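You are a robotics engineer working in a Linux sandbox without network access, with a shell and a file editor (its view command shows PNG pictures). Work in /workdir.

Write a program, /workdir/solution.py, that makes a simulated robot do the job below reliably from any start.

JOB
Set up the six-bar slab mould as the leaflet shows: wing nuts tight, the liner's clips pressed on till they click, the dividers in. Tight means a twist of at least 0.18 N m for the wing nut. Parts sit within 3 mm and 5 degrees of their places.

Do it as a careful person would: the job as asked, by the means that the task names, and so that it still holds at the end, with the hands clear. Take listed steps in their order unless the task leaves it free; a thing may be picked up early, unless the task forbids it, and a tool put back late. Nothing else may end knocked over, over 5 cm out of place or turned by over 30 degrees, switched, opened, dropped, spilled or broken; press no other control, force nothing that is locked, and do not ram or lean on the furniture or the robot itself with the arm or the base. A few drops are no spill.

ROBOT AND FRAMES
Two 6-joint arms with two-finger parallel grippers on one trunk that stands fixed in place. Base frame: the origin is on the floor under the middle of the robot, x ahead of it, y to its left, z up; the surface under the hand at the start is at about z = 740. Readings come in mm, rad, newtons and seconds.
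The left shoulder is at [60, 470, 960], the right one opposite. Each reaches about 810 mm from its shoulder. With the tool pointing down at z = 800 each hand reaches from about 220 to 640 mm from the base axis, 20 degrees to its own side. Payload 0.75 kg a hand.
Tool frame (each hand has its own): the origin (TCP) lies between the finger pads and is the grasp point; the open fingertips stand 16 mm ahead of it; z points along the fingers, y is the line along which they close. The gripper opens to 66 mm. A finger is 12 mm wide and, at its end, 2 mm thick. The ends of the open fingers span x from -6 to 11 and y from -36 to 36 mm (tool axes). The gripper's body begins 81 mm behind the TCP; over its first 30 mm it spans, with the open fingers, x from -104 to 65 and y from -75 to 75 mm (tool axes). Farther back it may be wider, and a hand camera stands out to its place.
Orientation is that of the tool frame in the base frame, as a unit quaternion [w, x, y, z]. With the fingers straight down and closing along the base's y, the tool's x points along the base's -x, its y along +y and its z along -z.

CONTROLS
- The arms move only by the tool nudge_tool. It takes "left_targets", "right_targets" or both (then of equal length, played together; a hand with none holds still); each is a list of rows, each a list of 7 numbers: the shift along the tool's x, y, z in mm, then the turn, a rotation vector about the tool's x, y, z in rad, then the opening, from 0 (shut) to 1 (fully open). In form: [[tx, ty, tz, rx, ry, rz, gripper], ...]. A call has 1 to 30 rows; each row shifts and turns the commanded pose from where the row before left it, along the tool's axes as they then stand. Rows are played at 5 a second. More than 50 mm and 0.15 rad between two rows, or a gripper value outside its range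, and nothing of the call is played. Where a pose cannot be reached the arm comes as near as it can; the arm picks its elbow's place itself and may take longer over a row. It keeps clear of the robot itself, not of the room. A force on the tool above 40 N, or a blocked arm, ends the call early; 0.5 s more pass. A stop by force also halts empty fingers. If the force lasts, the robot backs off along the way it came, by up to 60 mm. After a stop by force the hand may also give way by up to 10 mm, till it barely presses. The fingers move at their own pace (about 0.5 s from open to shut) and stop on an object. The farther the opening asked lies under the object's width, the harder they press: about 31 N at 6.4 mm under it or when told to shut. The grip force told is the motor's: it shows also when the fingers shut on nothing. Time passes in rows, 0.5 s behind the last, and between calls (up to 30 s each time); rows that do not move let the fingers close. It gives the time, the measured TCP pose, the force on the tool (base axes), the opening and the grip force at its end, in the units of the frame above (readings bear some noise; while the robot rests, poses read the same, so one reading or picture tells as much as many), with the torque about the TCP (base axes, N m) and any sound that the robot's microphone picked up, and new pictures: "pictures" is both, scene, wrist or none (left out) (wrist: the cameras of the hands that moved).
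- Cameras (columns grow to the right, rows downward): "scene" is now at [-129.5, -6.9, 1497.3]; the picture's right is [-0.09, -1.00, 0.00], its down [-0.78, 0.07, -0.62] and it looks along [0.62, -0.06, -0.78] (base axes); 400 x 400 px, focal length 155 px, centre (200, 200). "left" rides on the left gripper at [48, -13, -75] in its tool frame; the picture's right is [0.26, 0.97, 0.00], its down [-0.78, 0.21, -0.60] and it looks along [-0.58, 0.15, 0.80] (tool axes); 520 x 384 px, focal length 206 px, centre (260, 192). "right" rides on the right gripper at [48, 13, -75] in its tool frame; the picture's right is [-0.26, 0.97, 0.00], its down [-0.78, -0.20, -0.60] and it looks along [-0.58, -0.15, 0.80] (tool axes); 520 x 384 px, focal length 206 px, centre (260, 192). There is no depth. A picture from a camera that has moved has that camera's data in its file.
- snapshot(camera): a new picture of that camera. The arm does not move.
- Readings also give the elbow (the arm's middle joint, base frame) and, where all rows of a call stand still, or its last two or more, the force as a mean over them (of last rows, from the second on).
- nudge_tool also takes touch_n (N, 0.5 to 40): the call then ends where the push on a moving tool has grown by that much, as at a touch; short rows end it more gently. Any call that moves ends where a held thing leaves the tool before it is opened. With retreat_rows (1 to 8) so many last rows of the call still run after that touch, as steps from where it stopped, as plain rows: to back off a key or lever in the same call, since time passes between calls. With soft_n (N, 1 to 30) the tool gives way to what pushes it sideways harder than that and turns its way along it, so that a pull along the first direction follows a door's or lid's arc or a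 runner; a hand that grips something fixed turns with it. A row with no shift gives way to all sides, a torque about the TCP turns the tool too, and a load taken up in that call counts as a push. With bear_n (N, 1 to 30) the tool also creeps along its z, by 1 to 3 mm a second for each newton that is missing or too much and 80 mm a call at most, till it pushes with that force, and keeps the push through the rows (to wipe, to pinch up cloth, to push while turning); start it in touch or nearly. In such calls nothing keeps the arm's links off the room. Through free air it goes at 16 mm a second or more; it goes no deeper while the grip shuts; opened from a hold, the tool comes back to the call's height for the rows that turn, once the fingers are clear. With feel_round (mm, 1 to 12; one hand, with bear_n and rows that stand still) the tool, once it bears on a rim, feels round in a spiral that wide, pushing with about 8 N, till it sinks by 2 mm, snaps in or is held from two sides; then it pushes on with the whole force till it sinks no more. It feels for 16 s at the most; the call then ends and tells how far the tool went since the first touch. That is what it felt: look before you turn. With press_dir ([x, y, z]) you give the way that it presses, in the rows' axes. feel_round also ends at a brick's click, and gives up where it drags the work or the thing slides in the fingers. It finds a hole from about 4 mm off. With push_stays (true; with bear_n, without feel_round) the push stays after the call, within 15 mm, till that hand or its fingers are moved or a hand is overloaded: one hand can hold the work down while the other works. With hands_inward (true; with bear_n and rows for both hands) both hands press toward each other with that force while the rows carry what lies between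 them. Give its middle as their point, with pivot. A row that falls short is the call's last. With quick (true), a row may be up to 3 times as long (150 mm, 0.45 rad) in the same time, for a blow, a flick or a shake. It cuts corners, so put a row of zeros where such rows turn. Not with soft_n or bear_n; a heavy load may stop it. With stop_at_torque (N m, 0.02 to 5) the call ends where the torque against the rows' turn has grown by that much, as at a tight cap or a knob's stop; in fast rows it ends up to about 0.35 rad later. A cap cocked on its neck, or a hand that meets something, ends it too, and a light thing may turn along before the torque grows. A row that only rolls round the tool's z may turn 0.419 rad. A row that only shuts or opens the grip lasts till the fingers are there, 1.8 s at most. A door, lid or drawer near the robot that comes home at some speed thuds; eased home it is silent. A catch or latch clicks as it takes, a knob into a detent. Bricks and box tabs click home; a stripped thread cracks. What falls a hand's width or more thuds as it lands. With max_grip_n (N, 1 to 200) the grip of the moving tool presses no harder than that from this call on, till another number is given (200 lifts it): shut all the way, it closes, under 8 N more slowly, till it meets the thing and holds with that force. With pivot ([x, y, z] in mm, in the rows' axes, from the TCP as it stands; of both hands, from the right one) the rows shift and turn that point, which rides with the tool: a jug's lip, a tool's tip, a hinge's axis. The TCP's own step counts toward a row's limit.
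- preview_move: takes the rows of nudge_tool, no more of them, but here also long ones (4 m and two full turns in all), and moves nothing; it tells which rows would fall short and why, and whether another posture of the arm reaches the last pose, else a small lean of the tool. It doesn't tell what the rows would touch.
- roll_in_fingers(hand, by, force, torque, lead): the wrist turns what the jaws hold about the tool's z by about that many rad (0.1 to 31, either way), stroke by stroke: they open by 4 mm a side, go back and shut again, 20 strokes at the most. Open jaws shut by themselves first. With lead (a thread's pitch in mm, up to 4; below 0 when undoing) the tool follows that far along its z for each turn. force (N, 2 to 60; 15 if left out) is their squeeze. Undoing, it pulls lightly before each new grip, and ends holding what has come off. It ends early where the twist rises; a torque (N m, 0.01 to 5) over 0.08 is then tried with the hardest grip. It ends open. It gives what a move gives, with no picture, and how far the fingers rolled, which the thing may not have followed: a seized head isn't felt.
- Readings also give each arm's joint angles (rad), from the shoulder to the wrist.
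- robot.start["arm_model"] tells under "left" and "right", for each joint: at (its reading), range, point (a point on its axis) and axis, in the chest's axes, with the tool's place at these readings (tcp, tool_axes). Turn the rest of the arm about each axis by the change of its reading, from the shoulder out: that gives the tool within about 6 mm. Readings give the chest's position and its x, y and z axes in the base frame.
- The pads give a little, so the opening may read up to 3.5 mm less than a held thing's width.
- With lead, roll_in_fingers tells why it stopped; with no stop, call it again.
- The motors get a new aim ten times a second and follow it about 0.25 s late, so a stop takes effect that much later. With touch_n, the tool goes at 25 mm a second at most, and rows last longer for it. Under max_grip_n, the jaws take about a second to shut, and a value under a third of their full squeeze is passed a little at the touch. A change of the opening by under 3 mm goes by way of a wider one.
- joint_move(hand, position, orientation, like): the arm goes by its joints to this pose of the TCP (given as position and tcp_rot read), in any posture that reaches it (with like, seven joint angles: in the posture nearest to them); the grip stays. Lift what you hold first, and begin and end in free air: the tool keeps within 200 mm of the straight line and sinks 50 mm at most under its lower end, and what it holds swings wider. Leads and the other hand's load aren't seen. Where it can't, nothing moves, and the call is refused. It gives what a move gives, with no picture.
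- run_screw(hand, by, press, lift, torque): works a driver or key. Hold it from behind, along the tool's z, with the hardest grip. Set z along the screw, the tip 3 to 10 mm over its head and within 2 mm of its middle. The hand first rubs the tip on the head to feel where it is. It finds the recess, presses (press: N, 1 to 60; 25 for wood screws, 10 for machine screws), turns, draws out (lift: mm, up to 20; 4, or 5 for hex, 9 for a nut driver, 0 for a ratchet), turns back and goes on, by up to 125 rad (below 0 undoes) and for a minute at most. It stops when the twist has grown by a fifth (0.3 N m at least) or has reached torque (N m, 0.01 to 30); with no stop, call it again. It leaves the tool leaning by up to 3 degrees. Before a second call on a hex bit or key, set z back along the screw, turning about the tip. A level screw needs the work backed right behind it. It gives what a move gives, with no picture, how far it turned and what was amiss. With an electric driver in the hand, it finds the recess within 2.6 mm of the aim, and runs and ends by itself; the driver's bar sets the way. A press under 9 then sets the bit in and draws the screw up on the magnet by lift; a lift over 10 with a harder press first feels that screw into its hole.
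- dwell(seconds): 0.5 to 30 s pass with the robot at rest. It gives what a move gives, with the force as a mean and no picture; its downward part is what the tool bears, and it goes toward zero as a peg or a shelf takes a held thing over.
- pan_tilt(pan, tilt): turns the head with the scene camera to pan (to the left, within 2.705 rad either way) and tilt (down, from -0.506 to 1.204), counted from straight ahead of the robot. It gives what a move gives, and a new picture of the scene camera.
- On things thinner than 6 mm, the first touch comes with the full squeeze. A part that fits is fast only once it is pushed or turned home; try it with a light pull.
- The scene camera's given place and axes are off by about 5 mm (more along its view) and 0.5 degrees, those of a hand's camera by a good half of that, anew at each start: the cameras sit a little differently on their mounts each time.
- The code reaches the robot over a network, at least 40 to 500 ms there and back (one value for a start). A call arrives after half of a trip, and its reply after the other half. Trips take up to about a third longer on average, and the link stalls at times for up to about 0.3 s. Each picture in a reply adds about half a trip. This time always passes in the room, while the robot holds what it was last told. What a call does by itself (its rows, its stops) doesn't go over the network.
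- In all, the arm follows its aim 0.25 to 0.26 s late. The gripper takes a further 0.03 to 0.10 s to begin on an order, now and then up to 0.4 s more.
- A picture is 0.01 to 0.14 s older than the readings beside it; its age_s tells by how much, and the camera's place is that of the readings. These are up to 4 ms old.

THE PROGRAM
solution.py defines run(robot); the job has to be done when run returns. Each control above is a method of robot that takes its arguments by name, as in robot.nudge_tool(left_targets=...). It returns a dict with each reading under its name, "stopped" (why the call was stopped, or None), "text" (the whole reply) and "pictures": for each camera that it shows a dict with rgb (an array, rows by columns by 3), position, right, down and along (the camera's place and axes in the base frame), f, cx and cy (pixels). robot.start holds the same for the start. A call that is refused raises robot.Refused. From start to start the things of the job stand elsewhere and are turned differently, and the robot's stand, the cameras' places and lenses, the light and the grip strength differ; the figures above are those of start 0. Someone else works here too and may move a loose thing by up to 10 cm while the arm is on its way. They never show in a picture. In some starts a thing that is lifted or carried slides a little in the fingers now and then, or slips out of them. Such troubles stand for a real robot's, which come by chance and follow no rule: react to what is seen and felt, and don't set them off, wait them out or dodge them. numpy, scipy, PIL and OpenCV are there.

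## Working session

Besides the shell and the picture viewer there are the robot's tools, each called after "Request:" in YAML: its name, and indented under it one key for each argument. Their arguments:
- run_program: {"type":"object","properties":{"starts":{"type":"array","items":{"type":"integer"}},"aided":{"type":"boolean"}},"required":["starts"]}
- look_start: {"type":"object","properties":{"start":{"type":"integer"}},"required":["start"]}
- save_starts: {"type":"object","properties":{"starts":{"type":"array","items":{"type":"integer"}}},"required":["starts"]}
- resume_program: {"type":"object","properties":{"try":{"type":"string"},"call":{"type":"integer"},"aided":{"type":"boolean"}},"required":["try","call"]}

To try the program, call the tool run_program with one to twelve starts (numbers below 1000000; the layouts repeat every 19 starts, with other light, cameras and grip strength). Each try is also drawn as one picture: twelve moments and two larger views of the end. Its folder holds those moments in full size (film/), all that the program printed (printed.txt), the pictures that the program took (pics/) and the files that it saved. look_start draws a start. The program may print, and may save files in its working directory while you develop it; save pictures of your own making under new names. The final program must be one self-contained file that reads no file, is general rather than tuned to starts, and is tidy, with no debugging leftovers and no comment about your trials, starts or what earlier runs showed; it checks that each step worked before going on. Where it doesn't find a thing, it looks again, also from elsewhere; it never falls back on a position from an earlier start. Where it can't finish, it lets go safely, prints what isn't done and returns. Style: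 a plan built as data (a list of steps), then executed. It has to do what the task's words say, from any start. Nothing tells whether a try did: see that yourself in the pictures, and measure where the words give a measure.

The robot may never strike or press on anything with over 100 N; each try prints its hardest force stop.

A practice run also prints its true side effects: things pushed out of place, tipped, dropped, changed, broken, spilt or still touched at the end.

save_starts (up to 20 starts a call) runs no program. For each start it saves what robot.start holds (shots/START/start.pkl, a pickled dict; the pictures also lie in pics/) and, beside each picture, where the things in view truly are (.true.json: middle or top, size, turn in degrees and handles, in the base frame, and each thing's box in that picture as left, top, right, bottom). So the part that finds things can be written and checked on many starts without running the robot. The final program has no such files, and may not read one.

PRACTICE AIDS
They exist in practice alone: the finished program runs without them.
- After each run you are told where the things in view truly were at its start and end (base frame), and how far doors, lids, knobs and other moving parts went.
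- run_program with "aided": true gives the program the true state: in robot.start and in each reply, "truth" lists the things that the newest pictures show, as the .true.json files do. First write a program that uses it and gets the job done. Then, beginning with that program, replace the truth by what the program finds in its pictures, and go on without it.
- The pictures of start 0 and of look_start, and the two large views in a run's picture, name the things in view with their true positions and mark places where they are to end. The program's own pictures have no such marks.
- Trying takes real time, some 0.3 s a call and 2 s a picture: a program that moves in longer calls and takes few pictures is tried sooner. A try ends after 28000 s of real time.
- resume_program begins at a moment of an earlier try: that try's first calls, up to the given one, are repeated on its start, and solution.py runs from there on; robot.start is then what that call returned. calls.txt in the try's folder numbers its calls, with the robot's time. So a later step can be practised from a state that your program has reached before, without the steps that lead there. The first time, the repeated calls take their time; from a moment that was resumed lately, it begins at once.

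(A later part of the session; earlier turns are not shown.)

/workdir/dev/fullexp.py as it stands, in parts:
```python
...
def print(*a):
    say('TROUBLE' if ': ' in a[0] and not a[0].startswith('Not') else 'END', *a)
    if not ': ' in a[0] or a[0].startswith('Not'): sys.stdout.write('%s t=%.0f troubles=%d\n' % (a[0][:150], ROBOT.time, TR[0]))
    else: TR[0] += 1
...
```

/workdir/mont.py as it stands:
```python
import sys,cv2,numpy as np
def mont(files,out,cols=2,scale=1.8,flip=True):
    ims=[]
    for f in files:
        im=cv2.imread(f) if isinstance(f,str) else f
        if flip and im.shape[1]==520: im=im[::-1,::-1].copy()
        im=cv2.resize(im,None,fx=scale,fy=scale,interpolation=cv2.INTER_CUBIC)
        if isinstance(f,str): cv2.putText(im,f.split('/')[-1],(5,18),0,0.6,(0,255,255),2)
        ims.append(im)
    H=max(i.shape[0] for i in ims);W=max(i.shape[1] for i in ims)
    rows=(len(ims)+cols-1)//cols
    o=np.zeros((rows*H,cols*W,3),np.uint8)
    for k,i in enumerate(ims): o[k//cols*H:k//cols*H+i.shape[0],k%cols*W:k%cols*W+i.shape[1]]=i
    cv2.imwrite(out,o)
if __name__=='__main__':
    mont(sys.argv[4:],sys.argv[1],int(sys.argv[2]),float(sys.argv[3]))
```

```bash
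cd /workdir && cat src/g_find.py
```

```text
# ---------------------------------------------------------------- finding things

BACKDROPS = [MATERIALS.index(name) for name in ('table', 'green', 'base', 'wood', 'batten', 'white', 'blue')]
LOOK_ALIKE = {'wood': ('wood', 'base', 'batten', 'hole'), 'blue': ('blue',), 'white': ('white',),
              'steel': ('steel', 'black', 'hole', 'room'), 'black': ('steel', 'black', 'hole', 'room')}


def map_of(view, image, xs, ys, z):
    """An image laid on the plane at height z; NaN where that is out of view, or behind the robot or a known thing."""
    local = apply(inverse(view.camera), np.stack(np.broadcast_arrays(xs[:, None], ys, z), -1))
    pixels = view.pixels(local)
    covered = (lookup(view.hidden, pixels, 1.0) > 0.01) | (lookup(view.depth, pixels) < local[..., 2] - 6)
    return np.where(covered, np.nan, lookup(image, pixels))


def board_maps(picture, xs, ys):
    """Two maps that are positive where a picture shows the board's green and the base's pale wood, else negative."""
    view = View(picture, read_camera(picture))
    view.hidden[view.rgb.max(2) < 55] = 1
    light, (_, redness, blueness) = view.tones[..., 0], np.moveaxis(view.tones - np.median(view.tones, (0, 1)), -1, 0)
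    green = ramp(-redness, 0.06, 0.22)
    pale = np.maximum(ramp(light, 5.15, 5.4), ramp(redness - blueness, 0.4, 0.8) * ramp(light, 4.8, 5.1))
    return [np.nan_to_num(map_of(view, image, xs, ys, 749 + z) - 0.5) for image, z in ((green, 0), (pale, BASE_TOP))]


def find_board(pictures):
    """The rough pose of the green board, with the pale base on it, in the robot's frame."""
    xs, ys = np.arange(100.0, 900, 4), np.arange(-760.0, 760, 4)
    green, pale = np.sum([board_maps(picture, xs, ys) for picture in pictures], 0, np.float32)
    x, y = np.meshgrid(np.arange(-200.0, 201, 4), np.arange(-480.0, 481, 4), indexing='ij')
    best = (-np.inf,)
    for yaw in np.arange(-8, 9) * DEGREE:
        u, v = x * np.cos(yaw) + y * np.sin(yaw), y * np.cos(yaw) - x * np.sin(yaw)
        score = 0
        for image, inside in ((green, np.minimum(150 - np.abs(u), 425 - np.abs(v))),
                              (pale, np.minimum(95 - np.abs(u - BASE_X), 145 - np.abs(v)))):
            rim = (np.clip(inside / 4, -1, 1) * (np.abs(inside) < 35)).astype(np.float32)
            score = score + cv2.matchTemplate(image, rim, cv2.TM_CCORR)
        i, j = np.unravel_index(score.argmax(), score.shape)
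        best = max(best, (score[i, j], xs[i] + 200, ys[j] + 480, yaw))
    return shift(best[1], best[2], 749) @ turn(2, best[3])


def ramp(values, low, high):
    return np.clip((values - low) / (high - low), 0, 1)


def grown(mask, pixels):
    return cv2.dilate(mask.astype(np.uint8), np.ones((2 * pixels + 1,) * 2)) > 0


def ground(x, y):
    """The height of the board or the table at a place."""
    return np.where((np.abs(x) < 150) & (np.abs(y) < 425), 0.0, TABLE)


def strangeness(view, material, faces_up):
    """How much each pixel differs from the bare surface that should be there."""
    result, small = np.full(material.shape, np.inf, np.float32), view.tones[::4, ::4]
    for index, up in product(BACKDROPS, (True, False)):
        region, hue = (material == index) & (faces_up == up), (TOP_TONES if up else SIDE_TONES)[index, 1:]
        bare = (region & (view.hidden == 0))[::4, ::4] & (norm(small[..., 1:] - hue) < 1.5 * HUE_SPREAD[index])
        if bare.sum() > 20:
            usual = middle = np.median(small[bare], 0)
            for width in (0.35, 0.2, 0.12):
                weight = bare * np.exp(-(norm(small - usual) / width) ** 2)
                total, weight = (cv2.GaussianBlur(image, (0, 0), 5) for image in (small * weight[..., None], weight))
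                usual = (total + 0.02 * middle) / (weight[..., None] + 0.02)
            distance = norm((view.tones - cv2.resize(usual, tuple(view.size))) * np.float32([1, 1.5, 1.5]))
            result = np.where(grown(region, 4), np.minimum(result, distance), result)
    return result


def shown(view, material):
    """For each pixel, from 0 to 1, whether it has the colour of wood, of a divider or of the liner's rim."""
    warmth = view.tones[..., 1] - view.tones[..., 2]
    if material == 'wood':
        return ramp(warmth, 0.45, 0.85) * (0.3 + 0.7 * ramp(view.tones[..., 0] - np.median(view.tones[..., 0]), -0.35, 0))
    if material == 'blue':
        return ramp(-warmth, 0.3, 0.7)
    return ramp(cv2.morphologyEx(view.tones[..., 0], cv2.MORPH_TOPHAT, np.ones((11, 11))), 0.04, 0.25) * ramp(-warmth, -0.6, -0.35)


def new_edges(view, kind, things):
    """For each pixel, from 0 to 1, whether a sharp edge in the colour of a kind shows; NaN where known things have edges."""
    depth, behind, faces_up = view.backdrop(things)
    other_face, farther, contrast = (cv2.morphologyEx(image.astype(np.float32), cv2.MORPH_GRADIENT, np.ones((3, 3)))
                                     for image in (2 * behind + faces_up, depth, view.tones))
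    busy = grown((other_face > 0) | (farther > 25) | (behind == MATERIALS.index('wood')) & faces_up, 2)
    sharp = ramp(norm(contrast) - cv2.blur(norm(contrast), (13, 13)), 0.05, 0.16) * ~busy * (view.hidden == 0)
    sharp *= grown(shown(view, kind.material) > 0.2, 3) if kind.lying else 1
    return np.where(busy, np.nan, cv2.dilate(sharp, np.ones((3, 3))))


def evidence(view, kind, things):
    """For each pixel, from 0 to 1, whether it shows the material of a kind; NaN where a known thing looks alike."""
    depth, behind, faces_up = view.backdrop(things)
    view.depth = depth.astype(np.float32)
    if kind.small:
        warmth = view.tones[..., 1] - view.tones[..., 2]
        likely = ramp(strangeness(view, behind, faces_up), 0.08, 0.3) * ramp(-np.abs(warmth - 0.1), -0.9, -0.6)
    else:
        likely = shown(view, kind.material)
    alike = grown(np.isin(behind, [MATERIALS.index(name) for name in LOOK_ALIKE[kind.material]]), 3)
    return np.where(alike, np.nan, cv2.dilate(likely.astype(np.float32), np.ones((2, 2)))).astype(np.float32)


def stencil(kind, pose, cell):
    """Weights that add up what lies within the outline of a part's upper half, less what lies round it."""
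    size = int((kind.shape.radius + 10) / cell)
    inside, top = np.zeros((2 * size + 1,) * 2, np.uint8), apply(pose, kind.shape.points)[:, 2].max()
    for points in (apply(pose, solid.points) for solid in kind.shape.solids):
        if points[:, 2].max() > 0.45 * top:
            cv2.fillConvexPoly(inside, cv2.convexHull(np.int32((points[:, 1::-1] / cell + size) * 8)), 1, shift=3)
    gap = ndimage.distance_transform_edt(inside == 0) * cell
    around = (gap > 1.5 * cell) & (gap < 10 + cell)
    return (inside / inside.sum() - around / around.sum()).astype(np.float32)


def agreement(views, clues, xs, ys, z):
    """A map of how far all views agree that there is something at height z."""
    layers = np.array([map_of(view, clue, xs, ys, z) for view, clue in zip(views, clues)])
    total = np.nansum(np.log(0.15 + layers), 0) + 0.7 * np.log(0.3)
    return (np.exp(total / (np.isfinite(layers).sum(0) + 0.7)) - 0.15).astype(np.float32)


def without_lines(image, length):
    """Takes out lines along the board's axes that are so many cells long: edges and shadows."""
    return image - np.maximum(*(ndimage.grey_opening(image, size) for size in ((1, length), (length, 1))))


def guesses(views, clues, kind, things, xs, ys):
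    """Poses in an area at which the views agree on the material and outline of a kind, the likeliest first."""
    cell, shares, turns = (1.5, (0.3, 0.85), 12) if kind.small else (2.5, (1.0,), 60)
    xs, ys = (np.arange(low, high, cell, dtype=np.float32) for low, high in (xs, ys))
    floor = heights(things, xs, ys) if kind.small else ground(xs[:, None], ys)
    best, which, poses = np.zeros(floor.shape, np.float32), np.zeros(floor.shape, int), []
    for rest in kind.rests()[:1 if kind.small else 2]:
        height = apply(rest, kind.shape.points)[:, 2].max()
        maps = [np.mean([agreement(views, clues, xs, ys, level + share * height) for share in shares], 0)
                for level in ([floor] if kind.small else [0, TABLE])]
        maps = [without_lines(maps[0], 55)] if kind.small else maps
        for pose in turn(2, np.arange(turns) * np.pi / turns) @ rest:
            matches = [cv2.filter2D(image, -1, stencil(kind, pose, cell), borderType=cv2.BORDER_CONSTANT) for image in maps]
            match = np.where(floor == 0, matches[0], matches[-1])
            which[match > best], best = len(poses), np.maximum(best, match)
            poses.append(pose)
    best[leaflet_height(xs[:, None], ys) > 30] = 0
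    if kind.small:
        best[grown(floor > 5, 6)] *= 0.5  # known things cast shadows
    while best.max() > 0.1:
        i, j = np.unravel_index(best.argmax(), best.shape)
        pose = shift(xs[i], ys[j], floor[i, j]) @ poses[which[i, j]]
        yield pose
        outline = cv2.convexHull(apply(pose, kind.shape.points)[:, 1::-1].astype(np.float32))
        taken = cv2.fillConvexPoly(np.zeros(best.shape, np.uint8), np.int32((outline - (ys[0], xs[0])) / cell), 1)
        best[grown(taken, 5)] = 0


def on_line(point, way):
    return frame(Rotation.align_vectors([way], [X])[0].as_matrix(), point)


def layings(shape):
    """Poses in which one of the long edges of a shape's box runs along the x axis, through the origin."""
    edges = [edge[::s] for edge in block(*zip(shape.low, shape.high), 'room').edges for s in BOTH if norm(edge[1] - edge[0]) > 100]
    places = [on_line(start + share * (end - start), unit(end - start)) for start, end in edges for share in np.linspace(0.1, 0.9, 17)]
    return (turn(0, np.arange(0, 360, 10) * DEGREE)[:, None] @ inverse(np.array(places))).reshape(-1, 4, 4)


def tumbled(views, kind, things, xs, ys):
    """Poses of any slant that a large part may have in an area: laid along lines in space on which the views show edges."""
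    cell, shape, clues = 3.0, kind.shape, [new_edges(view, kind, things) for view in views]
    xs, ys, zs = (np.arange(low, high, cell, dtype=np.float32) for low, high in (xs, ys, (TABLE, 160)))
    space = np.stack([np.nansum([map_of(view, clue, xs, ys, z) - 0.3 for view, clue in zip(views, clues)], 0) for z in zs], -1)
    space = np.sqrt(np.maximum(space, 0)) * (leaflet_height(xs[:, None], ys) < 30)[..., None]
    corner, dots = np.array([xs[0], ys[0], zs[0]]), shape.dots[::len(shape.dots) // 90]

    def support(points):
        return ndimage.map_coordinates(space, ((points - corner) / cell).T, order=1).mean(0)

    peaks = corner + cell * np.column_stack(np.unravel_index(np.argpartition(-space, 2000, None)[:2000], space.shape))
    starts, ends = peaks[RANDOM.integers(2000, size=(2, 60000))]
    ways = unit(ends - starts)
    worth = support(starts[:, None] + ways[:, None] * np.arange(0, 90, 7)[:, None]) * (norm(ends - starts) > 20)
    for _ in range(6):
        start, way = starts[worth.argmax()], ways[worth.argmax()]
        poses = on_line(start + 42 * way, way) @ layings(shape)
        for size in (4, 3, 2, 1):
            poses = poses[np.argsort(-support(apply(poses, dots)))[:30]]
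            steps = np.array([from_vector(step) for step in RANDOM.standard_normal((30, 6)) * size / np.repeat((1, 70), 3)])
            poses = np.concatenate([poses, (poses[:, None] @ steps).reshape(-1, 4, 4)])
        yield poses[support(apply(poses, dots)).argmax()]
        worth[(norm(np.cross(starts - start, way)) < 16) & (np.abs(ways @ way) > 0.95)] = 0


def best_views(views, points, things, count):
    """The views that show most of some points, from near by and from different sides."""
    worth, directions = [], []
    for view in views:
        local = apply(inverse(view.camera), points)
        depth = cast(view.camera, things, local[:, :2] / np.maximum(local[:, 2:], 1))[0]
        shown = (lookup(view.hidden, view.pixels(local)[None], 1.0)[0] == 0) & (depth > local[:, 2] - 3) & (local[:, 2] > 20)
        worth.append(shown.mean() ** 2 / norm(local).mean())
        directions.append(unit(view.camera[:3, 3] - points.mean(0)))
    worth, chosen = np.array(worth), []
    while worth.max() > 0 and len(chosen) < count:
        chosen.append(worth.argmax())
        worth *= 1 - 0.5 * np.exp(-(norm(np.array(directions) - directions[chosen[-1]]) / 0.3) ** 2)
        worth[chosen] = 0
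    return [views[i] for i in chosen]


def about_middle(kind, pose, covariance):
    """A covariance that is given about a part's middle in the board's axes, in the part's own axes."""
    carry = adjoint(frame(pose[:3, :3].T, kind.shape.centre))
    return carry @ covariance @ carry.T


def overlaps(kind, pose, things):
    """Whether a part at this pose would be inside something else."""
    points = apply(pose, np.vstack([0.7 * solid.skin(kind.shape.radius / 5) + 0.3 * solid.points.mean(0) for solid in kind.shape.solids]))
    for shape, other in things:
        local = apply(inverse(other), points)
        inside = norm(local - shape.centre) < 0.8 * shape.radius if shape.radius < 40 else depth_outside(shape, local) < -1.5
        if inside.mean() > 0.15:
            return True
    return False


def identify(views, kind, guess, things, enough):
    """The best fit of a kind near a guess. It is tried in more and more poses until a share of its edges is `enough`."""
    views = best_views(views, apply(guess, kind.shape.skin(kind.shape.radius / 3)), things, 5)
    middle, fits = apply(guess, kind.shape.centre), []

    def attempt(pose, covariance, tries=1):
        fit = best_fit(views, kind.shape, pose, about_middle(kind, pose, covariance), things, tries)
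        if fit and fit.count > 25 and not overlaps(kind, fit.pose, things):
            fits.append(fit)
            fits.sort(key=lambda fit: -fit.merit - 0.03 * fit.pose[2, 2])

    if kind.small:
        place = shift(*middle[:2], apply(guess, kind.shape.points)[:, 2].min()) @ turn(2, heading(guess))
        rounds = [[place @ turn(2, yaw * DEGREE) @ rest for yaw in range(0, 360 if number else 180, 45)]
                  for number, rest in enumerate(kind.rests())]
    else:
        flips = [turn(axis, np.pi) for axis in range(3)]
        poses = [guess] + [guess @ frame(None, kind.shape.centre) @ flip @ frame(None, -kind.shape.centre) for flip in flips]
        rounds = [[pose for pose in poses if kind.material == 'wood' or pose[2, 2] > -0.6]]  # the others never stand on their heads
    for poses in rounds:
        for pose in poses:
            attempt(pose, spread((5, 5, 3), (9, 9, 14)) if kind.small else spread((4, 4, 2), 2))
        if fits and fits[0].share >= enough:
            return fits[0]
    for fit in fits[:3]:
        attempt(fit.pose, spread(3, 14) if kind.small else spread(6, 4), 4)
    return fits[0] if fits else None


def find(views, kind, things, area, count, hints=()):
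    """Fits of up to so many parts of a kind that are not among the known things; `hints` are poses to try first."""
    clues, fits = [evidence(view, kind, things) for view in views], []
    likely = islice(guesses(views, clues, kind, things, *area), count + 2 + 8 * kind.small)
    for guess in chain(hints, likely, () if kind.small else tumbled(views, kind, things, *area)):
        fit = identify(views, kind, guess, things + [(kind.shape, fit.pose) for fit in fits], 0.62)
        fits += [fit] if fit and fit.merit > (0.55 if kind is NUT else 0.5) else []
        if sum(fit.merit > (0.62 if kind is NUT else 0.54) for fit in fits) >= count:
            break
    return sorted(fits, key=lambda fit: -fit.merit)[:count]


STOCK = {LONG_WALL: 2, END_WALL: 2, LINER: 1, LONG_DIVIDER: 1, SHORT_DIVIDER: 2, CLIP: 4, NUT: 4}  # the large ones first
WORK_AREA = np.array([(-200, 330), (-600, 600)])
SURVEY_SPOTS = np.array([(30, 20), (0, 80), (-120, 40), (-120, 200), (-120, 340), (-100, 460), (0, 330), (80, 460),
                         (130, 330), (90, 190)])  # of the left hand; those of the right one are mirrored


class Finder(Mover):
    """Looks for parts."""

    def discover(self, views, kind, area, hints=()):
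        """Notes the parts of a kind that the views show in an area and that are not known yet."""
        wanted = STOCK[kind] - sum(part.kind is kind for part in self.world.parts)
        fits = find(views, kind, self.world.things(), area, wanted, hints) if wanted else []
        for fit in fits:
            note('found', kind.name, fit.share * 100, apply(fit.pose, kind.shape.centre), np.degrees(np.arccos(fit.pose[2, 2])))
            pose = max((fit.pose @ twin for twin in kind.twins), key=lambda pose: pose[2, 2])
            self.world.add(kind, pose, about_middle(kind, pose, spread(1.5, 3 if kind.small else 1)))
        return fits

    def explore(self):
        """Looks over the whole table with both hands; a second time it does so from other places."""
        views = []
        for arm in self.world.arms:
            self.park(self.world.other(arm))
            spots = SURVEY_SPOTS + RANDOM.uniform(-50, 50, SURVEY_SPOTS.shape) * self.world.surveyed
            views += self.survey(arm, spots * (1, arm.side))
        if min(arm.sightings for arm in self.world.arms) < 10:
            raise Trouble('the hand cameras do not find the board')
        for kind in STOCK:
            self.discover(views, kind, WORK_AREA)
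        self.world.surveyed = True

    def circle(self, target, distances, slant, count):
        """Pictures of a point from different sides, by the free hand that gets there best."""
        def ease(arm):
            return np.sort(np.r_[self.viewpoints(arm, target, distances)[1], np.full(100, 20)])[:100].mean()
        arm, terrain = min((arm for arm in self.world.arms if not arm.held), key=ease), Terrain(self.world)
        views = []
        for _ in range(count):
            joints, cost, directions = self.viewpoints(arm, target, distances)
            cost += (np.arccos(directions[:, 2]) / DEGREE - slant) ** 2 / 300
            cost += 5 * (terrain.clearance(target + directions[:, None] * np.arange(30, 140, 6)[:, None], 1) < 0)
            for view in views:
                cost += 5 * np.exp(-(norm(directions - unit(view.camera[:3, 3] - target)) / (slant * DEGREE)) ** 2)
            views.append(self.travel(arm, self.first_free(arm, joints, cost), grip=FULL_OPENING, look=True))
        return views

    def seek(self, part, hints):
        """Looks for a lost part round the place where it was last."""
        target = np.r_[np.clip(part.middle[:2], *WORK_AREA.T), 20]
        area = np.clip(target[:2, None] + np.array([-1, 1]) * (150 + part.kind.shape.radius), WORK_AREA[:, :1], WORK_AREA[:, 1:])
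        views = []
        for distances, slant in (((240, 300), 25), ((200, 260), 45)):
            views += self.circle(target, distances, slant, 3)
            if self.discover(views, part.kind, area, hints):
                return

    def inspect(self, part):
        """Makes sure from close by how a small part lies."""
        views = self.circle(part.middle, (140, 180), 45, 2)
        fit = identify(views, part.kind, part.pose, self.world.things([part]), 0.88)
        note('inspect', fit and (fit.share * 100, apply(fit.pose, part.kind.shape.centre).round(), (heading(fit.pose) / DEGREE).round(), np.degrees(np.arccos(fit.pose[2, 2])).round()), truth_of(ROBOT, part.kind, part.middle))
        if fit is None or fit.share < 0.6:
            self.world.lose(part)
            raise Trouble('the %s is not where it was' % part.kind.name)
        self.world.put(part, fit.pose, about_middle(part.kind, fit.pose, spread(1.5, 3)))
        part.inspected = True
```

```bash
cd /workdir && cat src/h_plan.py
```

```text
# ---------------------------------------------------------------- choosing grasps

@dataclass(eq=False)
class Grasp:
    pose: np.ndarray  # of the tool, in the part's axes
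    width: float
    cost: float
    firm: bool = True  # whether it is good for seating the part, not just for carrying it
    push: float = 0.0  # how hard the fingers bear on the table as they shut
    other: 'Grasp' = None  # what it has become if the fingers stop at that other width

    @property
    def opening(self):
        return min(self.width + 14, FULL_OPENING)


def pinches(tip, yaw, width, leans, cost=0.0, beyond=0.0, **options):
    """Grasps from above, the fingers reaching down to `tip`; the jaws close along y turned by yaw, and lean about it.
    The more they lean, the more of `beyond` they reach past it."""
    return [Grasp(shift(*tip) @ turn(2, yaw + flip) @ shift(-beyond * np.sin(lean * DEGREE), 0, 5 * abs(np.sin(lean * DEGREE)))
                  @ turn(1, np.pi + lean * DEGREE) @ shift(z=-16), width, cost + (lean / 40) ** 2, **options)
            for lean in leans for flip in (0, np.pi)]


def plate_grasps(places, height, width, cost_per_mm):
    return [grasp for x in places for grasp in pinches((x, 0, height), 0, width, range(-60, 61, 15), abs(x) * cost_per_mm)]


def across_grasps(places, height, thickness, reach, firm=True):
    """Grasps over the whole height of a plate, from either face, with the fingertips `reach` past its middle."""
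    return [Grasp(shift(x, -reach * s, height / 2) @ turn(0, s * np.pi / 2) @ turn(1, slant * DEGREE) @ turn(2, flip)
                  @ shift(z=-16), height, 2 + abs(x) / 15 + (slant / 30) ** 2 + 12 / thickness, firm)
            for x, s, slant, flip in product(places, BOTH, (-30, -15, 0, 15, 30), (0, np.pi))]


def round_grasps(centre, axes, width, cost):
    """Grasps for carrying only, from all round the line along which the jaws close: the y of `axes`."""
    return [Grasp(shift(*centre) @ axes @ turn(2, flip) @ turn(1, angle * DEGREE) @ shift(z=past - 16), width, cost + 6 / past, False)
            for angle, flip, past in product(range(0, 360, 10), (0, np.pi), (2.5, 4.5, 7))]


def scoops(pose):
    """Grasps from wing tip to wing tip of a nut that lies on its side, with the fingers' lower corners on the table.
    Where one wing is lower than the other, the finger may pass over it and pinch the raised one."""
    (x, y, _), rolled = apply(pose, (0, 0, 12.5)), pose[2, 0]
    tilt = np.clip(rolled / 3, -0.06, 0.06)
    corner = inverse(pose) @ shift(x, y, ground(x, y) + 0.5 + 24 * abs(tilt)) @ turn(2, heading(pose)) @ turn(1, -tilt)
    grasps = []
    for s, size in product(BOTH, range(0, 56, 4)):
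        for lean, edge in ((size, 5), (-size, -6)):
            tool = (corner @ turn(2, s * np.pi / 2) @ shift(x=edge * np.exp(-size / 13))
                    @ turn(1, np.pi + lean * DEGREE) @ shift(x=edge, z=-16))
            grasps.append(Grasp(tool, 34, 1 + (size / 40) ** 2 + (size * rolled / 5) ** 2, False, 4.0,
                                Grasp(shift(x=11.9 * np.sign(rolled)) @ tool, 12, 0, False)))
    return grasps


def list_grasps(kind):
    if kind is LONG_WALL:
        return plate_grasps((-60, -30, 0, 30, 60), 40, 18, 1 / 15) + across_grasps((-30, -15, 0, 15, 30), 62, 18, 5)
    if kind is END_WALL:
        return plate_grasps((-55, -30, -15, 0, 15, 30, 55), 42, 12, 1 / 30) + across_grasps((-35, 0, 35), 62, 12, 4, False)
    if kind is LONG_DIVIDER:
        return plate_grasps((-55, -12, 0, 12, 55), 38, 3, 1 / 50) + across_grasps((-55, 0, 55), 56, 3, 1, False)
    if kind is SHORT_DIVIDER:
        return plate_grasps((-35, -20, 20, 35), 38, 3, 1 / 50) + across_grasps((-30, 30), 56, 3, 1, False)
    if kind is LINER:
        leans = range(-45, 46, 15)
        sides = [pinches((x, s * 62, 43), 0, 4, leans, abs(x) / 20) for x in (-25, 0, 25) for s in BOTH]
        ends = [pinches((s * 92, y, 43), np.pi / 2, 4, leans, 4) for y in (-16, 16) for s in BOTH]
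        return sum(sides + ends, [])
    if kind is CLIP:
        grasps = (pinches((0, 0, 20.5), np.pi / 2, 31.5, (-60, -56, -52, -46, -38, -30, -15, 0, 15, 30))
                  + pinches((0, 0, 20), 0, 28, (-45, -30, -15, 0, 15, 30), 0.5))
        for grasp in grasps:  # its length and its width look alike
            grasp.other = Grasp(turn(2, np.pi / 2) @ grasp.pose, 59.5 - grasp.width, 0)
        return grasps + round_grasps((0, 0, 21), turn(2, np.pi / 2), 31.5, 2) + round_grasps((0, 0, 21), np.eye(4), 28, 2)
    wings = [grasp for s in BOTH for grasp in pinches((s * 13, 0, 9.5), 0, 2.6, range(-45, 46, 15), 2, firm=False)]
    return (pinches((0, 0, 1.5), 0, 12.6, (-40, -30, -20, -10, 0, 10, 20, 30), beyond=6.5, push=2.0) + wings
            + round_grasps((0, 0, 12.5), turn(2, np.pi / 2), 35, 3))


@lru_cache(maxsize=None)
def grasps_of(kind):
    """The grasps of a kind of part in which only the fingers touch it."""
    def touches(grasp):
        body = np.vstack([solid.skin(12) for solid in hand_shape(0, 0).solids[6:]])
        return depth_outside(kind.shape, apply(grasp.pose, body)).min() < 4
    return [grasp for grasp in list_grasps(kind) if not touches(grasp)]


TWIST_LEANS = (-46, -42, -36, -30, -20, -10, 0, 10, 20, 30, 36, 42, 46)
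TWIST_GRASPS = [grasp for off in (-1, 0, 1) for grasp in  # of a nut on its stud: on the hub, or from wing tip to wing tip
                pinches((0, 0, 2.2), 25 * off * DEGREE, 12.6, TWIST_LEANS, 0.2 * abs(off), 7.0)
                + pinches((0, 0, 4.0), (90 + 7 * off) * DEGREE, 35, TWIST_LEANS, 0.3 + 0.6 * abs(off), 7.0, firm=False)]
TWIST_STEP = 5 * DEGREE


@dataclass
class Seat:
    """Where a part is to go: it comes down from `entry` above a goal, and may be let go up to `early` above it.
    The hand must be able to turn it there by `twist` either way."""
    goals: list
    entry: float
    early: float
    twist: float = 0.0


@dataclass
class Move:
    """An arm with a grasp on a part that is at a pose; the part may be let go `early` mm above it."""
    arm: Arm
    grasp: Grasp
    pose: np.ndarray
    cost: float
    early: float = 0.0

    @property
    def tool(self):
        return self.pose @ self.grasp.pose


BACK_OFF = shift(z=-45)
SHOVE = 30.0


def come_to_rest(pose):
    """What becomes of a part that is let go on the board."""
    return settled(pose, 0.0) if pose[2, 2] > 0.75 else pose


def cheapest(moves, count=1):
    return sorted(moves, key=lambda move: move.cost)[:count]


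class Planner:
    """Finds how a part gets to its seat: directly, by setting it down for a new grasp, or from hand to hand."""

    def __init__(self, world, part, shunned=()):
        self.world, self.part, self.shunned = world, part, shunned
        self.terrain, self.grasps = Terrain(world, [part]), grasps_of(part.kind)
        self.leeway = 2.5 * bool(part.holder)  # a real grasp may reach a little deeper than the planned one
        if part.kind is NUT and part.pose[2, 2] < 0.5 and not part.holder:
            self.grasps = self.grasps + scoops(part.pose)

    def reach(self, arm, tools, lift, twisted=()):
        """The cost of working at tool poses, which includes backing off from them, lifting and twisting."""
        joints, cost = arm.solve(tools)
        for near in (tools @ BACK_OFF, shift(z=lift) @ tools, *twisted):
            there, more = arm.solve(near, joints)
            cost = cost + 0.3 * more + np.where(np.abs(there - joints).max(-1) < 0.8, 0, np.inf)
        return cost

    def crowding(self, arm, tool, opening):
        """The cost of having little room round the hand: infinite where there is none."""
        tools = np.array([tool @ shift(z=-back) for back in (0, 15, 45)])
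        for margin, cost in ((2, 0.0), (1, 4.0)):
            if self.terrain.hand_clearance(arm, tools, opening, margin).min() > -self.leeway:
                return cost
        return np.inf

    def candidates(self, arm, grasps, poses, lift, twist=0.0):
        """Moves that are within reach, the cheapest first; obstacles are not yet regarded."""
        holds, places = np.array([grasp.pose for grasp in grasps]), np.reshape(poses, (-1, 1, 4, 4))
        cost = self.reach(arm, places @ holds, lift, [places @ turn(2, s * twist) @ holds for s in BOTH if twist])
        cost += [grasp.cost + 3 * self.shunned.count(grasp) for grasp in grasps]
        order = np.argsort(cost, axis=None)[:np.isfinite(cost).sum()]
        return [Move(arm, grasps[j], poses[i], cost[i, j]) for i, j in zip(*np.unravel_index(order, cost.shape))]

    def picks(self):
        moves = [move for arm in self.world.arms for move in self.candidates(arm, self.grasps, [self.part.pose], 40)]
        for move in moves:
            move.cost += self.crowding(move.arm, move.tool, move.grasp.opening)
        return [move for move in moves if np.isfinite(move.cost)]

    def placings(self, seat, arms, grasps):
        """For each arm, grasp and goal the best move that seats the part."""
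        found, grasps = {}, [grasp for grasp in grasps if grasp.firm]
        for arm, early in product(arms if grasps else (), np.linspace(0, seat.early, int(seat.early / 5) + 1)):
            for goal_number, goal in enumerate(seat.goals):
                for move in self.candidates(arm, grasps, [shift(z=early) @ goal], seat.entry + 8 - early, seat.twist):
                    key, cost = (arm.name, goal_number, move.grasp), move.cost + early / 25 + 40 * norm(goal[:2, 2])
                    least = found[key].cost if key in found else np.inf
                    if cost < least - 0.5:
                        cost += self.crowding(arm, move.tool, min(move.grasp.width + 8, FULL_OPENING))
                        if cost < least:
                            found[key] = Move(arm, move.grasp, goal, cost, early)
        return list(found.values())

    def free_spots(self, rests=None):
        """Poses on the board in which the part would be free: in the given rests, else upright or about to tip so."""
        kind = self.part.kind
        xs, ys = (np.arange(kind.shape.low[i] - 3, kind.shape.high[i] + 5, 4) for i in (0, 1))
        foot = np.column_stack(grid(xs, ys, [10.5]))
        poses = np.array([shift(x, y) @ turn(2, yaw * DEGREE) for x, y, yaw in zip(*grid(
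            (-128, -100, -20, 60), np.arange(-210, 400, 35), np.arange(0, 360, 30)))])
        points = apply(poses, foot)
        poses = poses[(self.terrain.clearance(points, 2) > 0) & (points[..., 0].min(1) > -152)]
        if rests is None:
            angles = (0, -14, 14, -26, 26) if kind.small and self.part.pose[2, 2] < 0.5 else (0,)
            rests = [kind.resting(turn(0, angle * DEGREE)) for angle in angles]
        return (poses[:, None] @ np.array(rests)).reshape(-1, 4, 4)

    def by_table(self, takes, placings, rests=None):
        """The best (cost, take, setting down, placing) with a new grasp on the board in between."""
        spots, best, legs = self.free_spots(rests), [], []
        for ends, poses in ((takes, spots), (placings, np.array([come_to_rest(spot) for spot in spots]).reshape(-1, 4, 4))):
            costs = np.array([self.reach(end.arm, poses @ end.grasp.pose, 40) + end.cost for end in ends])
            for end, cost in zip(ends, costs):
                lowest = apply(poses @ end.grasp.pose, end.arm.shape(end.grasp.opening).points)[..., 2].min(1)
                cost += np.where(lowest > -self.leeway * (ends is takes), 20 * (1 - poses[:, 2, 2]), np.inf)
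            legs.append((ends, poses, costs))
        for spot in np.argsort(sum(costs.min(0) for _, _, costs in legs))[:60]:
            chosen = [next(((costs[i, spot], ends[i]) for i in np.argsort(costs[:, spot])[:12] if np.isfinite(costs[i, spot])
                            and self.crowding(ends[i].arm, poses[spot] @ ends[i].grasp.pose, ends[i].grasp.opening) < 9), None)
                      for ends, poses, costs in legs]
            if all(chosen):
                (first, take), (second, placing) = chosen
                best.append((first + second + 4, take, Move(take.arm, take.grasp, spots[spot], 0), placing))
                if len(best) > 5:
                    break
        return min(best, key=lambda way: way[0], default=None)

    def aside(self, takes):
        """The best way to move a nut that lies on its side to where a hand has room to set it upright."""
        rest = NUT.resting(turn(0, np.copysign(118, self.part.pose[2, 1]) * DEGREE))
        grasps = sorted(scoops(rest), key=lambda grasp: grasp.pose[2, 2])[:6]
        return self.by_table(takes, [Move(arm, grasp, rest, 10 + 30 * (1 + grasp.pose[2, 2]))
                                     for arm, grasp in product(self.world.arms, grasps)], [rest])

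    def parking(self):
        """The best move that sets the held part down on a free spot: upright if possible, else as it is held."""
        arm, as_held = self.part.holder, [self.part.kind.resting(frame(self.part.pose[:3, :3]))]
        for rests, height in ((None, 0), (as_held, 0), (as_held, 8)):
            spots = shift(z=height) @ self.free_spots(rests)
            for move in self.candidates(arm, [Grasp(inverse(self.part.place), arm.opening, 0)], spots, 40)[:200]:
                if self.crowding(arm, move.tool, move.grasp.opening) < 9:
                    return move
        return None

    def press(self, spot):
        """The best move that puts the tips of shut fingers on a spot, their breadth across its x if possible."""
        pokes = [grasp for yaw in range(0, 180, 30) for grasp in pinches(
            (0, 0, 0), yaw * DEGREE, 0, range(-60, 61, 10), abs(yaw - 90) / 45)]
        moves = cheapest([move for arm in self.world.arms for move in self.candidates(arm, pokes, [spot], 40)], 100)
        return next((move for move in moves if self.crowding(move.arm, shift(z=5) @ move.tool, 0) < 9), None)

    def twisting(self, arm, holds):
        """For grasps of the nut on its stud: the arm's postures as it does the nut up, and how many it can reach."""
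        path, able = [arm.solve(self.part.pose @ holds)[0]], []
        for steps in range(66):
            joints, cost = arm.solve(self.part.pose @ turn(2, -steps * TWIST_STEP) @ holds, path[-1])
            able.append((cost < 2.2) & (np.abs(joints - path[-1]).max(-1) < 0.33))
            path.append(joints)
        return np.array(path[1:]), np.cumprod(able, 0).sum(0)

    def twist(self, gently, whim):
        """The best move from which a hand can do up the nut on its stud, and through how many postures it can go.
        To do it `gently` the wing tips serve only in need, and for short strokes. Costs vary by up to `whim`."""
        holds, options = np.array([grasp.pose for grasp in TWIST_GRASPS]), []
        for arm in self.world.arms:
            paths, counts = self.twisting(arm, holds)
            costs = 0.3 * self.reach(arm, self.part.pose @ holds, 0, [self.part.pose @ turn(2, TWIST_STEP / 2) @ holds])
            costs += effort(paths[0] - arm.joints) / 2000 + whim * RANDOM.random(len(holds))
            for grasp, cost, path, count in zip(TWIST_GRASPS, costs + [grasp.cost for grasp in TWIST_GRASPS], paths.swapaxes(0, 1), counts):
                if gently and not grasp.firm:
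                    cost, count = cost + 2, min(count, 6)
                if count > 3 and np.isfinite(cost):
                    options.append((cost - 6 * np.log(count), Move(arm, grasp, self.part.pose, cost), path[:count]))
        least, best = np.inf, (None, 0)
        for bound, move, path in sorted(options, key=lambda option: option[0]):
            if bound < least:
                tools = shift(z=2) @ move.arm.tool(path)
                count = np.cumprod(self.terrain.hand_clearance(move.arm, tools, move.grasp.opening, 1) > 0).sum()
                if count > 3 and move.cost - 6 * np.log(count) < least:
                    least, best = move.cost - 6 * np.log(count), (move, count)
        return best

    def shove(self):
        """The best stroke (arm, tool poses, shift of the part) of shut fingers that gives the part more room."""
        points, middle, strokes = apply(self.part.pose, self.part.kind.shape.points), self.part.middle, []
        floor, ways = points[:, 2].min(), turn(2, np.arange(0, 360, 30) * DEGREE)
        foot = np.c_[points[:, :2], np.full(len(points), floor + 2.5)]
        around = foot[:, None, None] + ways[:, :3, 0] * np.array([10, 20, 35])[:, None, None]
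        pokes = [grasp for yaw in (0, np.pi / 2) for grasp in pinches((0, 0, 0), yaw, 0, range(-45, 46, 15))]
        for way in ways:
            push = SHOVE * way[:3, 0]
            room = np.mean(self.terrain.clearance((around + push)[..., None, :], 0) > 0)
            start = np.r_[middle[:2], floor] - (((middle - points) @ way[:3, 0]).max() + 7) * way[:3, 0]
            step_up = max(-self.terrain.clearance(start[None], 2) - 10, 0)
            if step_up < 11 and self.terrain.clearance(foot + push, 0) > 0 and (middle + push)[0] > min(middle[0] - 1, -120):
                stops = [frame(way[:3, :3], start + offset) for offset in ((step_up + 3.5) * Z, 0.4 * push + 1.5 * Z, 1.3 * push + 1.5 * Z)]
                for move in cheapest([move for arm in self.world.arms for move in self.candidates(arm, pokes, stops[:1], 40)], 20):
                    tools = [stop @ move.grasp.pose for stop in stops]
                    cost = move.cost + self.crowding(move.arm, tools[0], 0) + self.crowding(move.arm, shift(z=2) @ tools[-1], 0)
                    cost = cost / 50 - room + 0.1 * way[0, 0] * (middle[0] > 100) + RANDOM.uniform(0, 0.05)
                    strokes += [(cost, move.arm, tools, push)] if np.isfinite(cost) else []
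        return min(strokes, key=lambda stroke: stroke[0])[1:] if strokes else None

    def by_air(self, takes, placings):
        """The best (cost, take, passing on, placing) with the other hand taking over in the air."""
        if not placings:
            return None
        middle = np.mean([arm.base[:3, 3] for arm in self.world.arms], 0)
        poses = np.array([shift(middle[0] + x, middle[1] + y, 150) @ turn(2, yaw * DEGREE) @ turn(0, tilt * DEGREE)
                          for x, y, yaw, tilt in zip(*grid((300, 380), (-100, 0, 100), range(0, 360, 30), (-50, -30, 0, 30, 50)))])
        poses = np.concatenate([poses @ twin for twin in self.part.kind.twins if twin[2, 2] * self.part.pose[2, 2] > -0.5])
        costs = [np.array([self.reach(end.arm, poses @ end.grasp.pose, 10) + end.cost for end in ends])
                 for ends in (takes, placings)]
        total = costs[0][:, None] + costs[1] + 3 * (1 - np.abs(poses[:, 2, 2]))
        total[np.equal.outer([end.arm.side for end in takes], [end.arm.side for end in placings])] = np.inf
        best = total.min(2)
        for i, j in zip(*np.unravel_index(np.argsort(best, axis=None)[:min(1500, np.isfinite(best).sum())], best.shape)):
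            if self.side_by_side(takes[i].grasp, placings[j].grasp):
                for k in np.argsort(total[i, j])[:3]:
                    if np.isfinite(total[i, j, k]) and self.arms_clear(poses[k], takes[i], placings[j]):
                        return total[i, j, k] + 6, takes[i], Move(placings[j].arm, placings[j].grasp, poses[k], 0), placings[j]
        return None

    def relays(self, placings):
        """Holds of the other arm from which the part can be passed on for one of the best placings."""
        return [Move(self.world.other(move.arm), grasp, move.pose, move.cost + grasp.cost + 8)
                for move in cheapest(placings, 2) for grasp in cheapest(self.grasps, 50) if self.side_by_side(grasp, move.grasp)]

    def arms_clear(self, pose, *moves):
        """Whether both arms can hold the part at this pose."""
        clouds = [move.arm.cloud(move.arm.solve(pose @ move.grasp.pose)[0]) for move in moves]
        return min(self.terrain.clearance(cloud, 2) for cloud in clouds) > 5 and all(
            cKDTree(a).query(b[-len(FOREARM_SKIN):])[0].min() > 50 for a, b in (clouds, clouds[::-1]))

    @staticmethod
    def side_by_side(first, second):
        """Whether two hands can hold a part with these grasps at once."""
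        between = inverse(first.pose) @ second.pose
        if norm(between[:3, 3]) < 25:
            return False
        points = hand_shape(round(second.opening), 0).skin(10)
        points = np.vstack([apply(between @ shift(z=-back), points) for back in (0, 40)])
        return np.isinf(hand_tree(round(first.opening)).query(points, distance_upper_bound=12)[0]).all()

    def way(self, seat):
        """(cost, take, stop on the way or None, placing); `take` is the present grasp if the part is in a hand."""
        part, placings = self.part, self.placings(seat, self.world.arms, self.grasps)
        if part.holder:
            firm = bool(part.holder.grasp and part.holder.grasp.firm)
            takes = [Move(part.holder, Grasp(inverse(part.place), part.holder.opening, 0, firm), part.pose, 0)]
            direct = [(takes[0], move) for move in self.placings(seat, [part.holder], [takes[0].grasp])]
        else:
            takes = self.picks()
            direct = [(take, move) for take, move in product(takes, placings) if take.arm is move.arm and take.grasp is move.grasp]
        ways = [(take.cost + move.cost, take, None, move) for take, move in direct]
        if takes and placings and min((way[0] for way in ways), default=np.inf) > cheapest(placings)[0].cost + 7:
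            takes, placings = cheapest(takes, 80), cheapest(placings, 40)
            if part.kind in (END_WALL, LINER, NUT, CLIP):
                ways.append(self.by_table(takes, placings))
            if part.kind is NUT and part.pose[2, 2] < 0.5 and not any(ways):
                ways.append(self.aside(takes))
            if part.kind not in (NUT, CLIP):
                ways.append(self.by_air(takes, placings))
                if not any(ways):
                    ways.append(self.by_air(takes, self.relays(placings)))
        return min(filter(None, ways), key=lambda way: way[0], default=None)


@lru_cache(maxsize=None)
def hand_tree(opening):
    return cKDTree(hand_shape(opening, 0).skin(5))
```

```bash
cd /workdir && grep -h " pull " runs/05[0-4]_*/log.txt | sed 's/.*pull//' | tr -d '[]' | awk '{printf "%s %s %s | ", $1,$2,$5} NR%8==0{print ""}'; echo; python3 - <<'E'
from PIL import Image
import glob
fs=['161_left','162_right','163_left','164_right','166_left','167_right']
import os
d='runs/054_start156/pics/'
print(sorted(f for f in os.listdir(d) if f.endswith('png') and 148<=int(f[:3])<=172))
E
sed -n 150,172p runs/054_start156/calls.txt | cut -c1-200
```

```text
2.5 92.4 9.9 | 0.4 92.5 8. | 0.5 91.3 6.8 | 18.8 86.0 19.8 | 25.9 84.3 25.2 | 19.8 85.9 20.7 | 21.9 85.4 22.3 | 21.3 84.4 20.7 | 
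8.0 93.5 16.5 | 1.2 91.8 8. | 1.0 91.2 7.1 | 0.9 91.9 7.8 | 3.2 90.9 9.1 | 2.6 90.9 8.5 | 1.6 89.9 6.4 | 1.8 92.2 9. | 
1.9 91.9 8.8 | 0.2 96.9 12.1 | 0.4 96.8 12.2 | 0.5 95.6 11.2 | 0.6 91.9 7.5 | 3.5 82.7 1.2 | 19.4 84.1 18.6 | 19.5 84.3 18.7 | 
17.1 84.0 16.1 | 6.2 78.6 -0.1 | 14.8 87.7 17.5 | 3.4 97.4 15.8 | 5.3 91.8 12.2 | 2.2 92.1 9.3 | 3.1 90.8 8.9 | 2.5 91.9 9.4 | 
3.1 91.4 9.5 | 9.8 93.4 18.2 | 11.6 93.0 19.6 | 3.4 91.6 10. | 7.1 94.2 16.3 | 2.6 91.0 8.6 | 3.0 91.2 9.3 | 4.7 90.3 10. | 
3.7 91.6 10.3 | 1.5 92.3 8.8 | 2.5 90.6 8. | 2.9 90.9 8.8 | 0.5 91.7 7.2 | 0.8 91.7 7.5 | 3.7 90.8 9.5 | 6.4 91.1 12.5 | 
3.0 91.7 9.7 | 1.4 93.0 9.4 | 0.2 90.8 6. | 6.4 90.7 12.1 | 5.4 91.0 11.4 | 1.8 89.8 6.6 | 7.5 94.2 16.7 | 1.2 92.7 8.9 | 
1.6 91.7 8.3 | 0.6 90.5 6.2 | 0.8 91.7 7.6 | 0.7 90.8 6.5 | 3.0 91.2 9.2 | 4.1 91.0 10.1 | 13.5 91.1 19.6 | 10.4 91.8 17.2 | 
1.7 86.6 3.3 | 10.0 86.9 12. | 17.3 88.8 21.1 | 0.1 90.7 5.8 | 1.0 92.2 8.2 | 0.5 91.5 7.1 | 1.6 87.0 3.6 | 1.8 91.0 7.8 | 
6.6 95.1 16.7 | 1.1 93.0 9.1 | 0.5 92.5 8. | 2.8 90.9 8.7 | 0.6 91.3 6.9 | 1.5 92.5 8.9 | 2.3 93.1 10.4 | 3.2 91.8 10. | 
2.7 92.7 10.4 | 1.7 90.9 7.6 | 3.2 91.7 9.9 | 3.6 91.9 10.5 | 1.2 92.1 8.3 | 1.9 91.5 8.4 | 0.2 92.2 7.4 | 1.7 91.1 7.7 | 
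6.9 93.7 15.6 | 1.0 91.1 7.2 | 1.3 91.6 7.9 | 9.4 94.0 18.4 | 3.8 90.8 9.6 | 4.4 95.4 14.8 | 2.5 96.4 13.9 | 0.8 92.2 8. | 
2.3 91.3 8.6 | 1.3 91.4 7.7 | 1.1 92.5 8.6 | 3.0 92.3 10.4 | 0.7 91.7 7.4 | -0.0 91.7 6.7 | 2.8 92.0 9.8 | 4.5 91.0 10.4 | 
3.5 90.9 9.5 | 1.8 93.3 10.1 | 2.4 92.3 9.7 | 3.9 91.4 10.3 | 0.3 91.2 6.5 | 1.8 90.8 7.6 | 1.1 91.8 7.9 | 
['153_right.png', '154_left.png', '155_left.png', '156_left.png', '159_left.png', '161_left.png', '162_right.png', '163_left.png', '164_right.png', '166_left.png', '167_right.png', '170_left.png', '171_right.png']
150 354.5 s nudge_tool
151 356.1 s nudge_tool
152 357.7 s nudge_tool
153 362.0 s nudge_tool
154 364.2 s nudge_tool
155 365.9 s nudge_tool
156 367.8 s nudge_tool
157 370.0 s nudge_tool
158 371.4 s nudge_tool
159 373.8 s nudge_tool
160 376.4 s nudge_tool
161 377.2 s snapshot
162 379.2 s nudge_tool
163 381.5 s nudge_tool
164 382.9 s nudge_tool
165 384.1 s nudge_tool
166 385.2 s nudge_tool
167 386.6 s nudge_tool
168 388.0 s nudge_tool
169 391.3 s nudge_tool
170 395.0 s nudge_tool
171 398.4 s nudge_tool
172 400.0 s nudge_tool
```

```bash
cd /workdir && grep -H -A3 -B2 " pull [0-9.]* 9[5-9]" runs/05[0-4]_*/log.txt | cut -c6-210 | sed 's/\/log.txt//' | grep -v "signs" | head -70; cat ov.py | head -40
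```

```text
050_start45-  [171 396s] jump left wing nut 58.7 66 79.3 75 [ 2.77 -0.17 3.09 0. 0.02 0.01]
050_start45-  [173 400s] align [1.5 3.8 1.4] [1.8 4. 1.5] 0
050_start45:  [176 406s] pull 0.2 96.9 [ 3.6 1.8 12.1]
050_start45-  [177 408s] watcher 2
050_start45-  [183 416s] align [1.7 2.9 1.3] [1.8 2.9 1.4] 0
050_start45:  [186 422s] pull 0.4 96.8 [ 3.2 1.3 12.2]
050_start45-  [192 428s] align [2. 3.5 5.3] [2. 3.5 5.5] 0
050_start45:  [195 435s] pull 0.5 95.6 [ 2. 0.5 11.2]
050_start45-STEP tighten the near left wing nut [199 439s cpu 119 mem 416]
050_start45-  [199 439s] fork left 0.0
050_start45-  [200 442s] nut 88.7 159 [-0.8 -0.1 8. ] 59.6 (array([-35., 128.,  92.]), 60.0, 0)

050_start45-  [390 866s] watcher 2
050_start45-  [392 869s] align [-0. -0.7 1.5] [0.1 0.7 2.4] 0
050_start45:  [395 875s] pull 3.4 97.4 [ 1.6 1.1 15.8]
050_start45-STEP tighten the far left wing nut [399 880s cpu 158 mem 416]
050_start45-  [399 880s] fork left 24.0
050_start45-  [400 882s] nut 54.4 157 [-0.5 -0.9 1.5] -100.7 (array([208., 133.,  -3.]), -28.0, 90)

052_start67-  [173 430s] approach left early 0.0 lean 0.7 cost 0.0
052_start67-  [177 440s] align [-0.8 -0.3 -0.6] [0.9 0.3 0.8] 0
052_start67:  [180 446s] pull 6.6 95.1 [ 1.3 -0.6 16.7]
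052_start67-  [181 449s] watcher 2
052_start67-  [185 454s] align [-0.4 0.8 -2.9] [0.5 0.8 2.9] 0
052_start67-  [188 461s] pull 1.1 93.0 [-0.3 0.3 9.1]

054_start156-  [152 358s] approach left early 0.0 lean 0.8 cost 0.0
054_start156-  [155 366s] align [-0.7 0.6 -0.3] [0.8 0.7 0.4] 0
054_start156:  [158 371s] pull 4.4 95.4 [ 0.8 0.4 14.8]
054_start156-  [159 374s] watcher 2
054_start156-  [161 376s] align [0.8 0.5 1.1] [0.9 0.6 1.2] 0
054_start156:  [164 383s] pull 2.5 96.4 [ 0. 0. 13.9]
054_start156-STEP tighten the near left wing nut [168 388s cpu 92 mem 413]
054_start156-  [170 395s] nut 53.0 131 [-0.7 -0.6 1.1] -80.4 (array([ 16., 123.,  24.]), 59.0, 68)
"""ov.py RUN cols scale calls... : montage of overlays (nearest call; suffix l/r picks a hand; p prefix = plain picture)"""
import sys,glob,os
from mont import mont
d=glob.glob('/workdir/runs/%s*'%sys.argv[1])[0]; out=[]
for a in sys.argv[4:]:
    F=sorted(glob.glob(d+'/o/*.jpg')); 
    if a[-1] in 'lr': F=[f for f in F if os.path.basename(f)[:-4].split('_')[1][0]==a[-1]]; a=a[:-1]
    out.append(min(F,key=lambda f:abs(int(os.path.basename(f).split('_')[0])-int(a))))
mont(out,'/workdir/v/m.png',int(sys.argv[2]),float(sys.argv[3]))
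```

```bash
cd /workdir && python3 - <<'E'
from PIL import Image
d='runs/054_start156/pics/'
fs=['156_left','161_left','162_right','163_left','164_right','166_left']
W=Image.new('RGB',(1560,768))
for i,f in enumerate(fs):
    im=Image.open(d+f+'.png').convert('RGB')
    W.paste(im,((i%3)*520,(i//3)*384))
W.save('v/m.png')
E
ls runs/054_start156/ | head -30; ls runs/054_start156/o | head -3; cat u20.py
```

```text
calls.txt
film
film.png
log.txt
o
pics
plays.pkl
printed.txt
solution.py
state_000.pkl
state_028.pkl
state_064.pkl
state_090.pkl
state_124.pkl
state_145.pkl
state_168.pkl
state_185.pkl
state_201.pkl
state_250.pkl
state_268.pkl
state_318.pkl
state_334.pkl
state_434.pkl
state_457.pkl
state_479.pkl
state_501.pkl
views.pkl
007_left.jpg
008_left.jpg
009_left.jpg
from dv import *
exec(open('/workdir/dev/state.py').read().split('import glob')[0])
def load(f):
    world,calls,name,_=U(open('/workdir/runs/'+f,'rb')).load(); ft=Fitter.__new__(Fitter); ft.world=world; ft.eyes=[]; ft.shunned=[]
    ft.base=ft.guide=next(p for p in world.parts if p.kind is BASE); return ft,next(s for s in PLAN if s.name==name)
if __name__=='__main__':
    f,st=load('044_start38/state_303.pkl'); arm=f.world.arms[0]; nut=[p for p in f.world.parts if p.kind is NUT and p.seated][-1]
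    low=f.fork(arm,apply(f.base.pose,st.place[:3]),.49,3)[0]
    for yaw in range(0,180,30):
        r=astride(arm,low,turn(2,yaw*DEGREE),-20); print(yaw,r,heading(arm.tool(rolled(arm,low,[r])[0]))/DEGREE)
```

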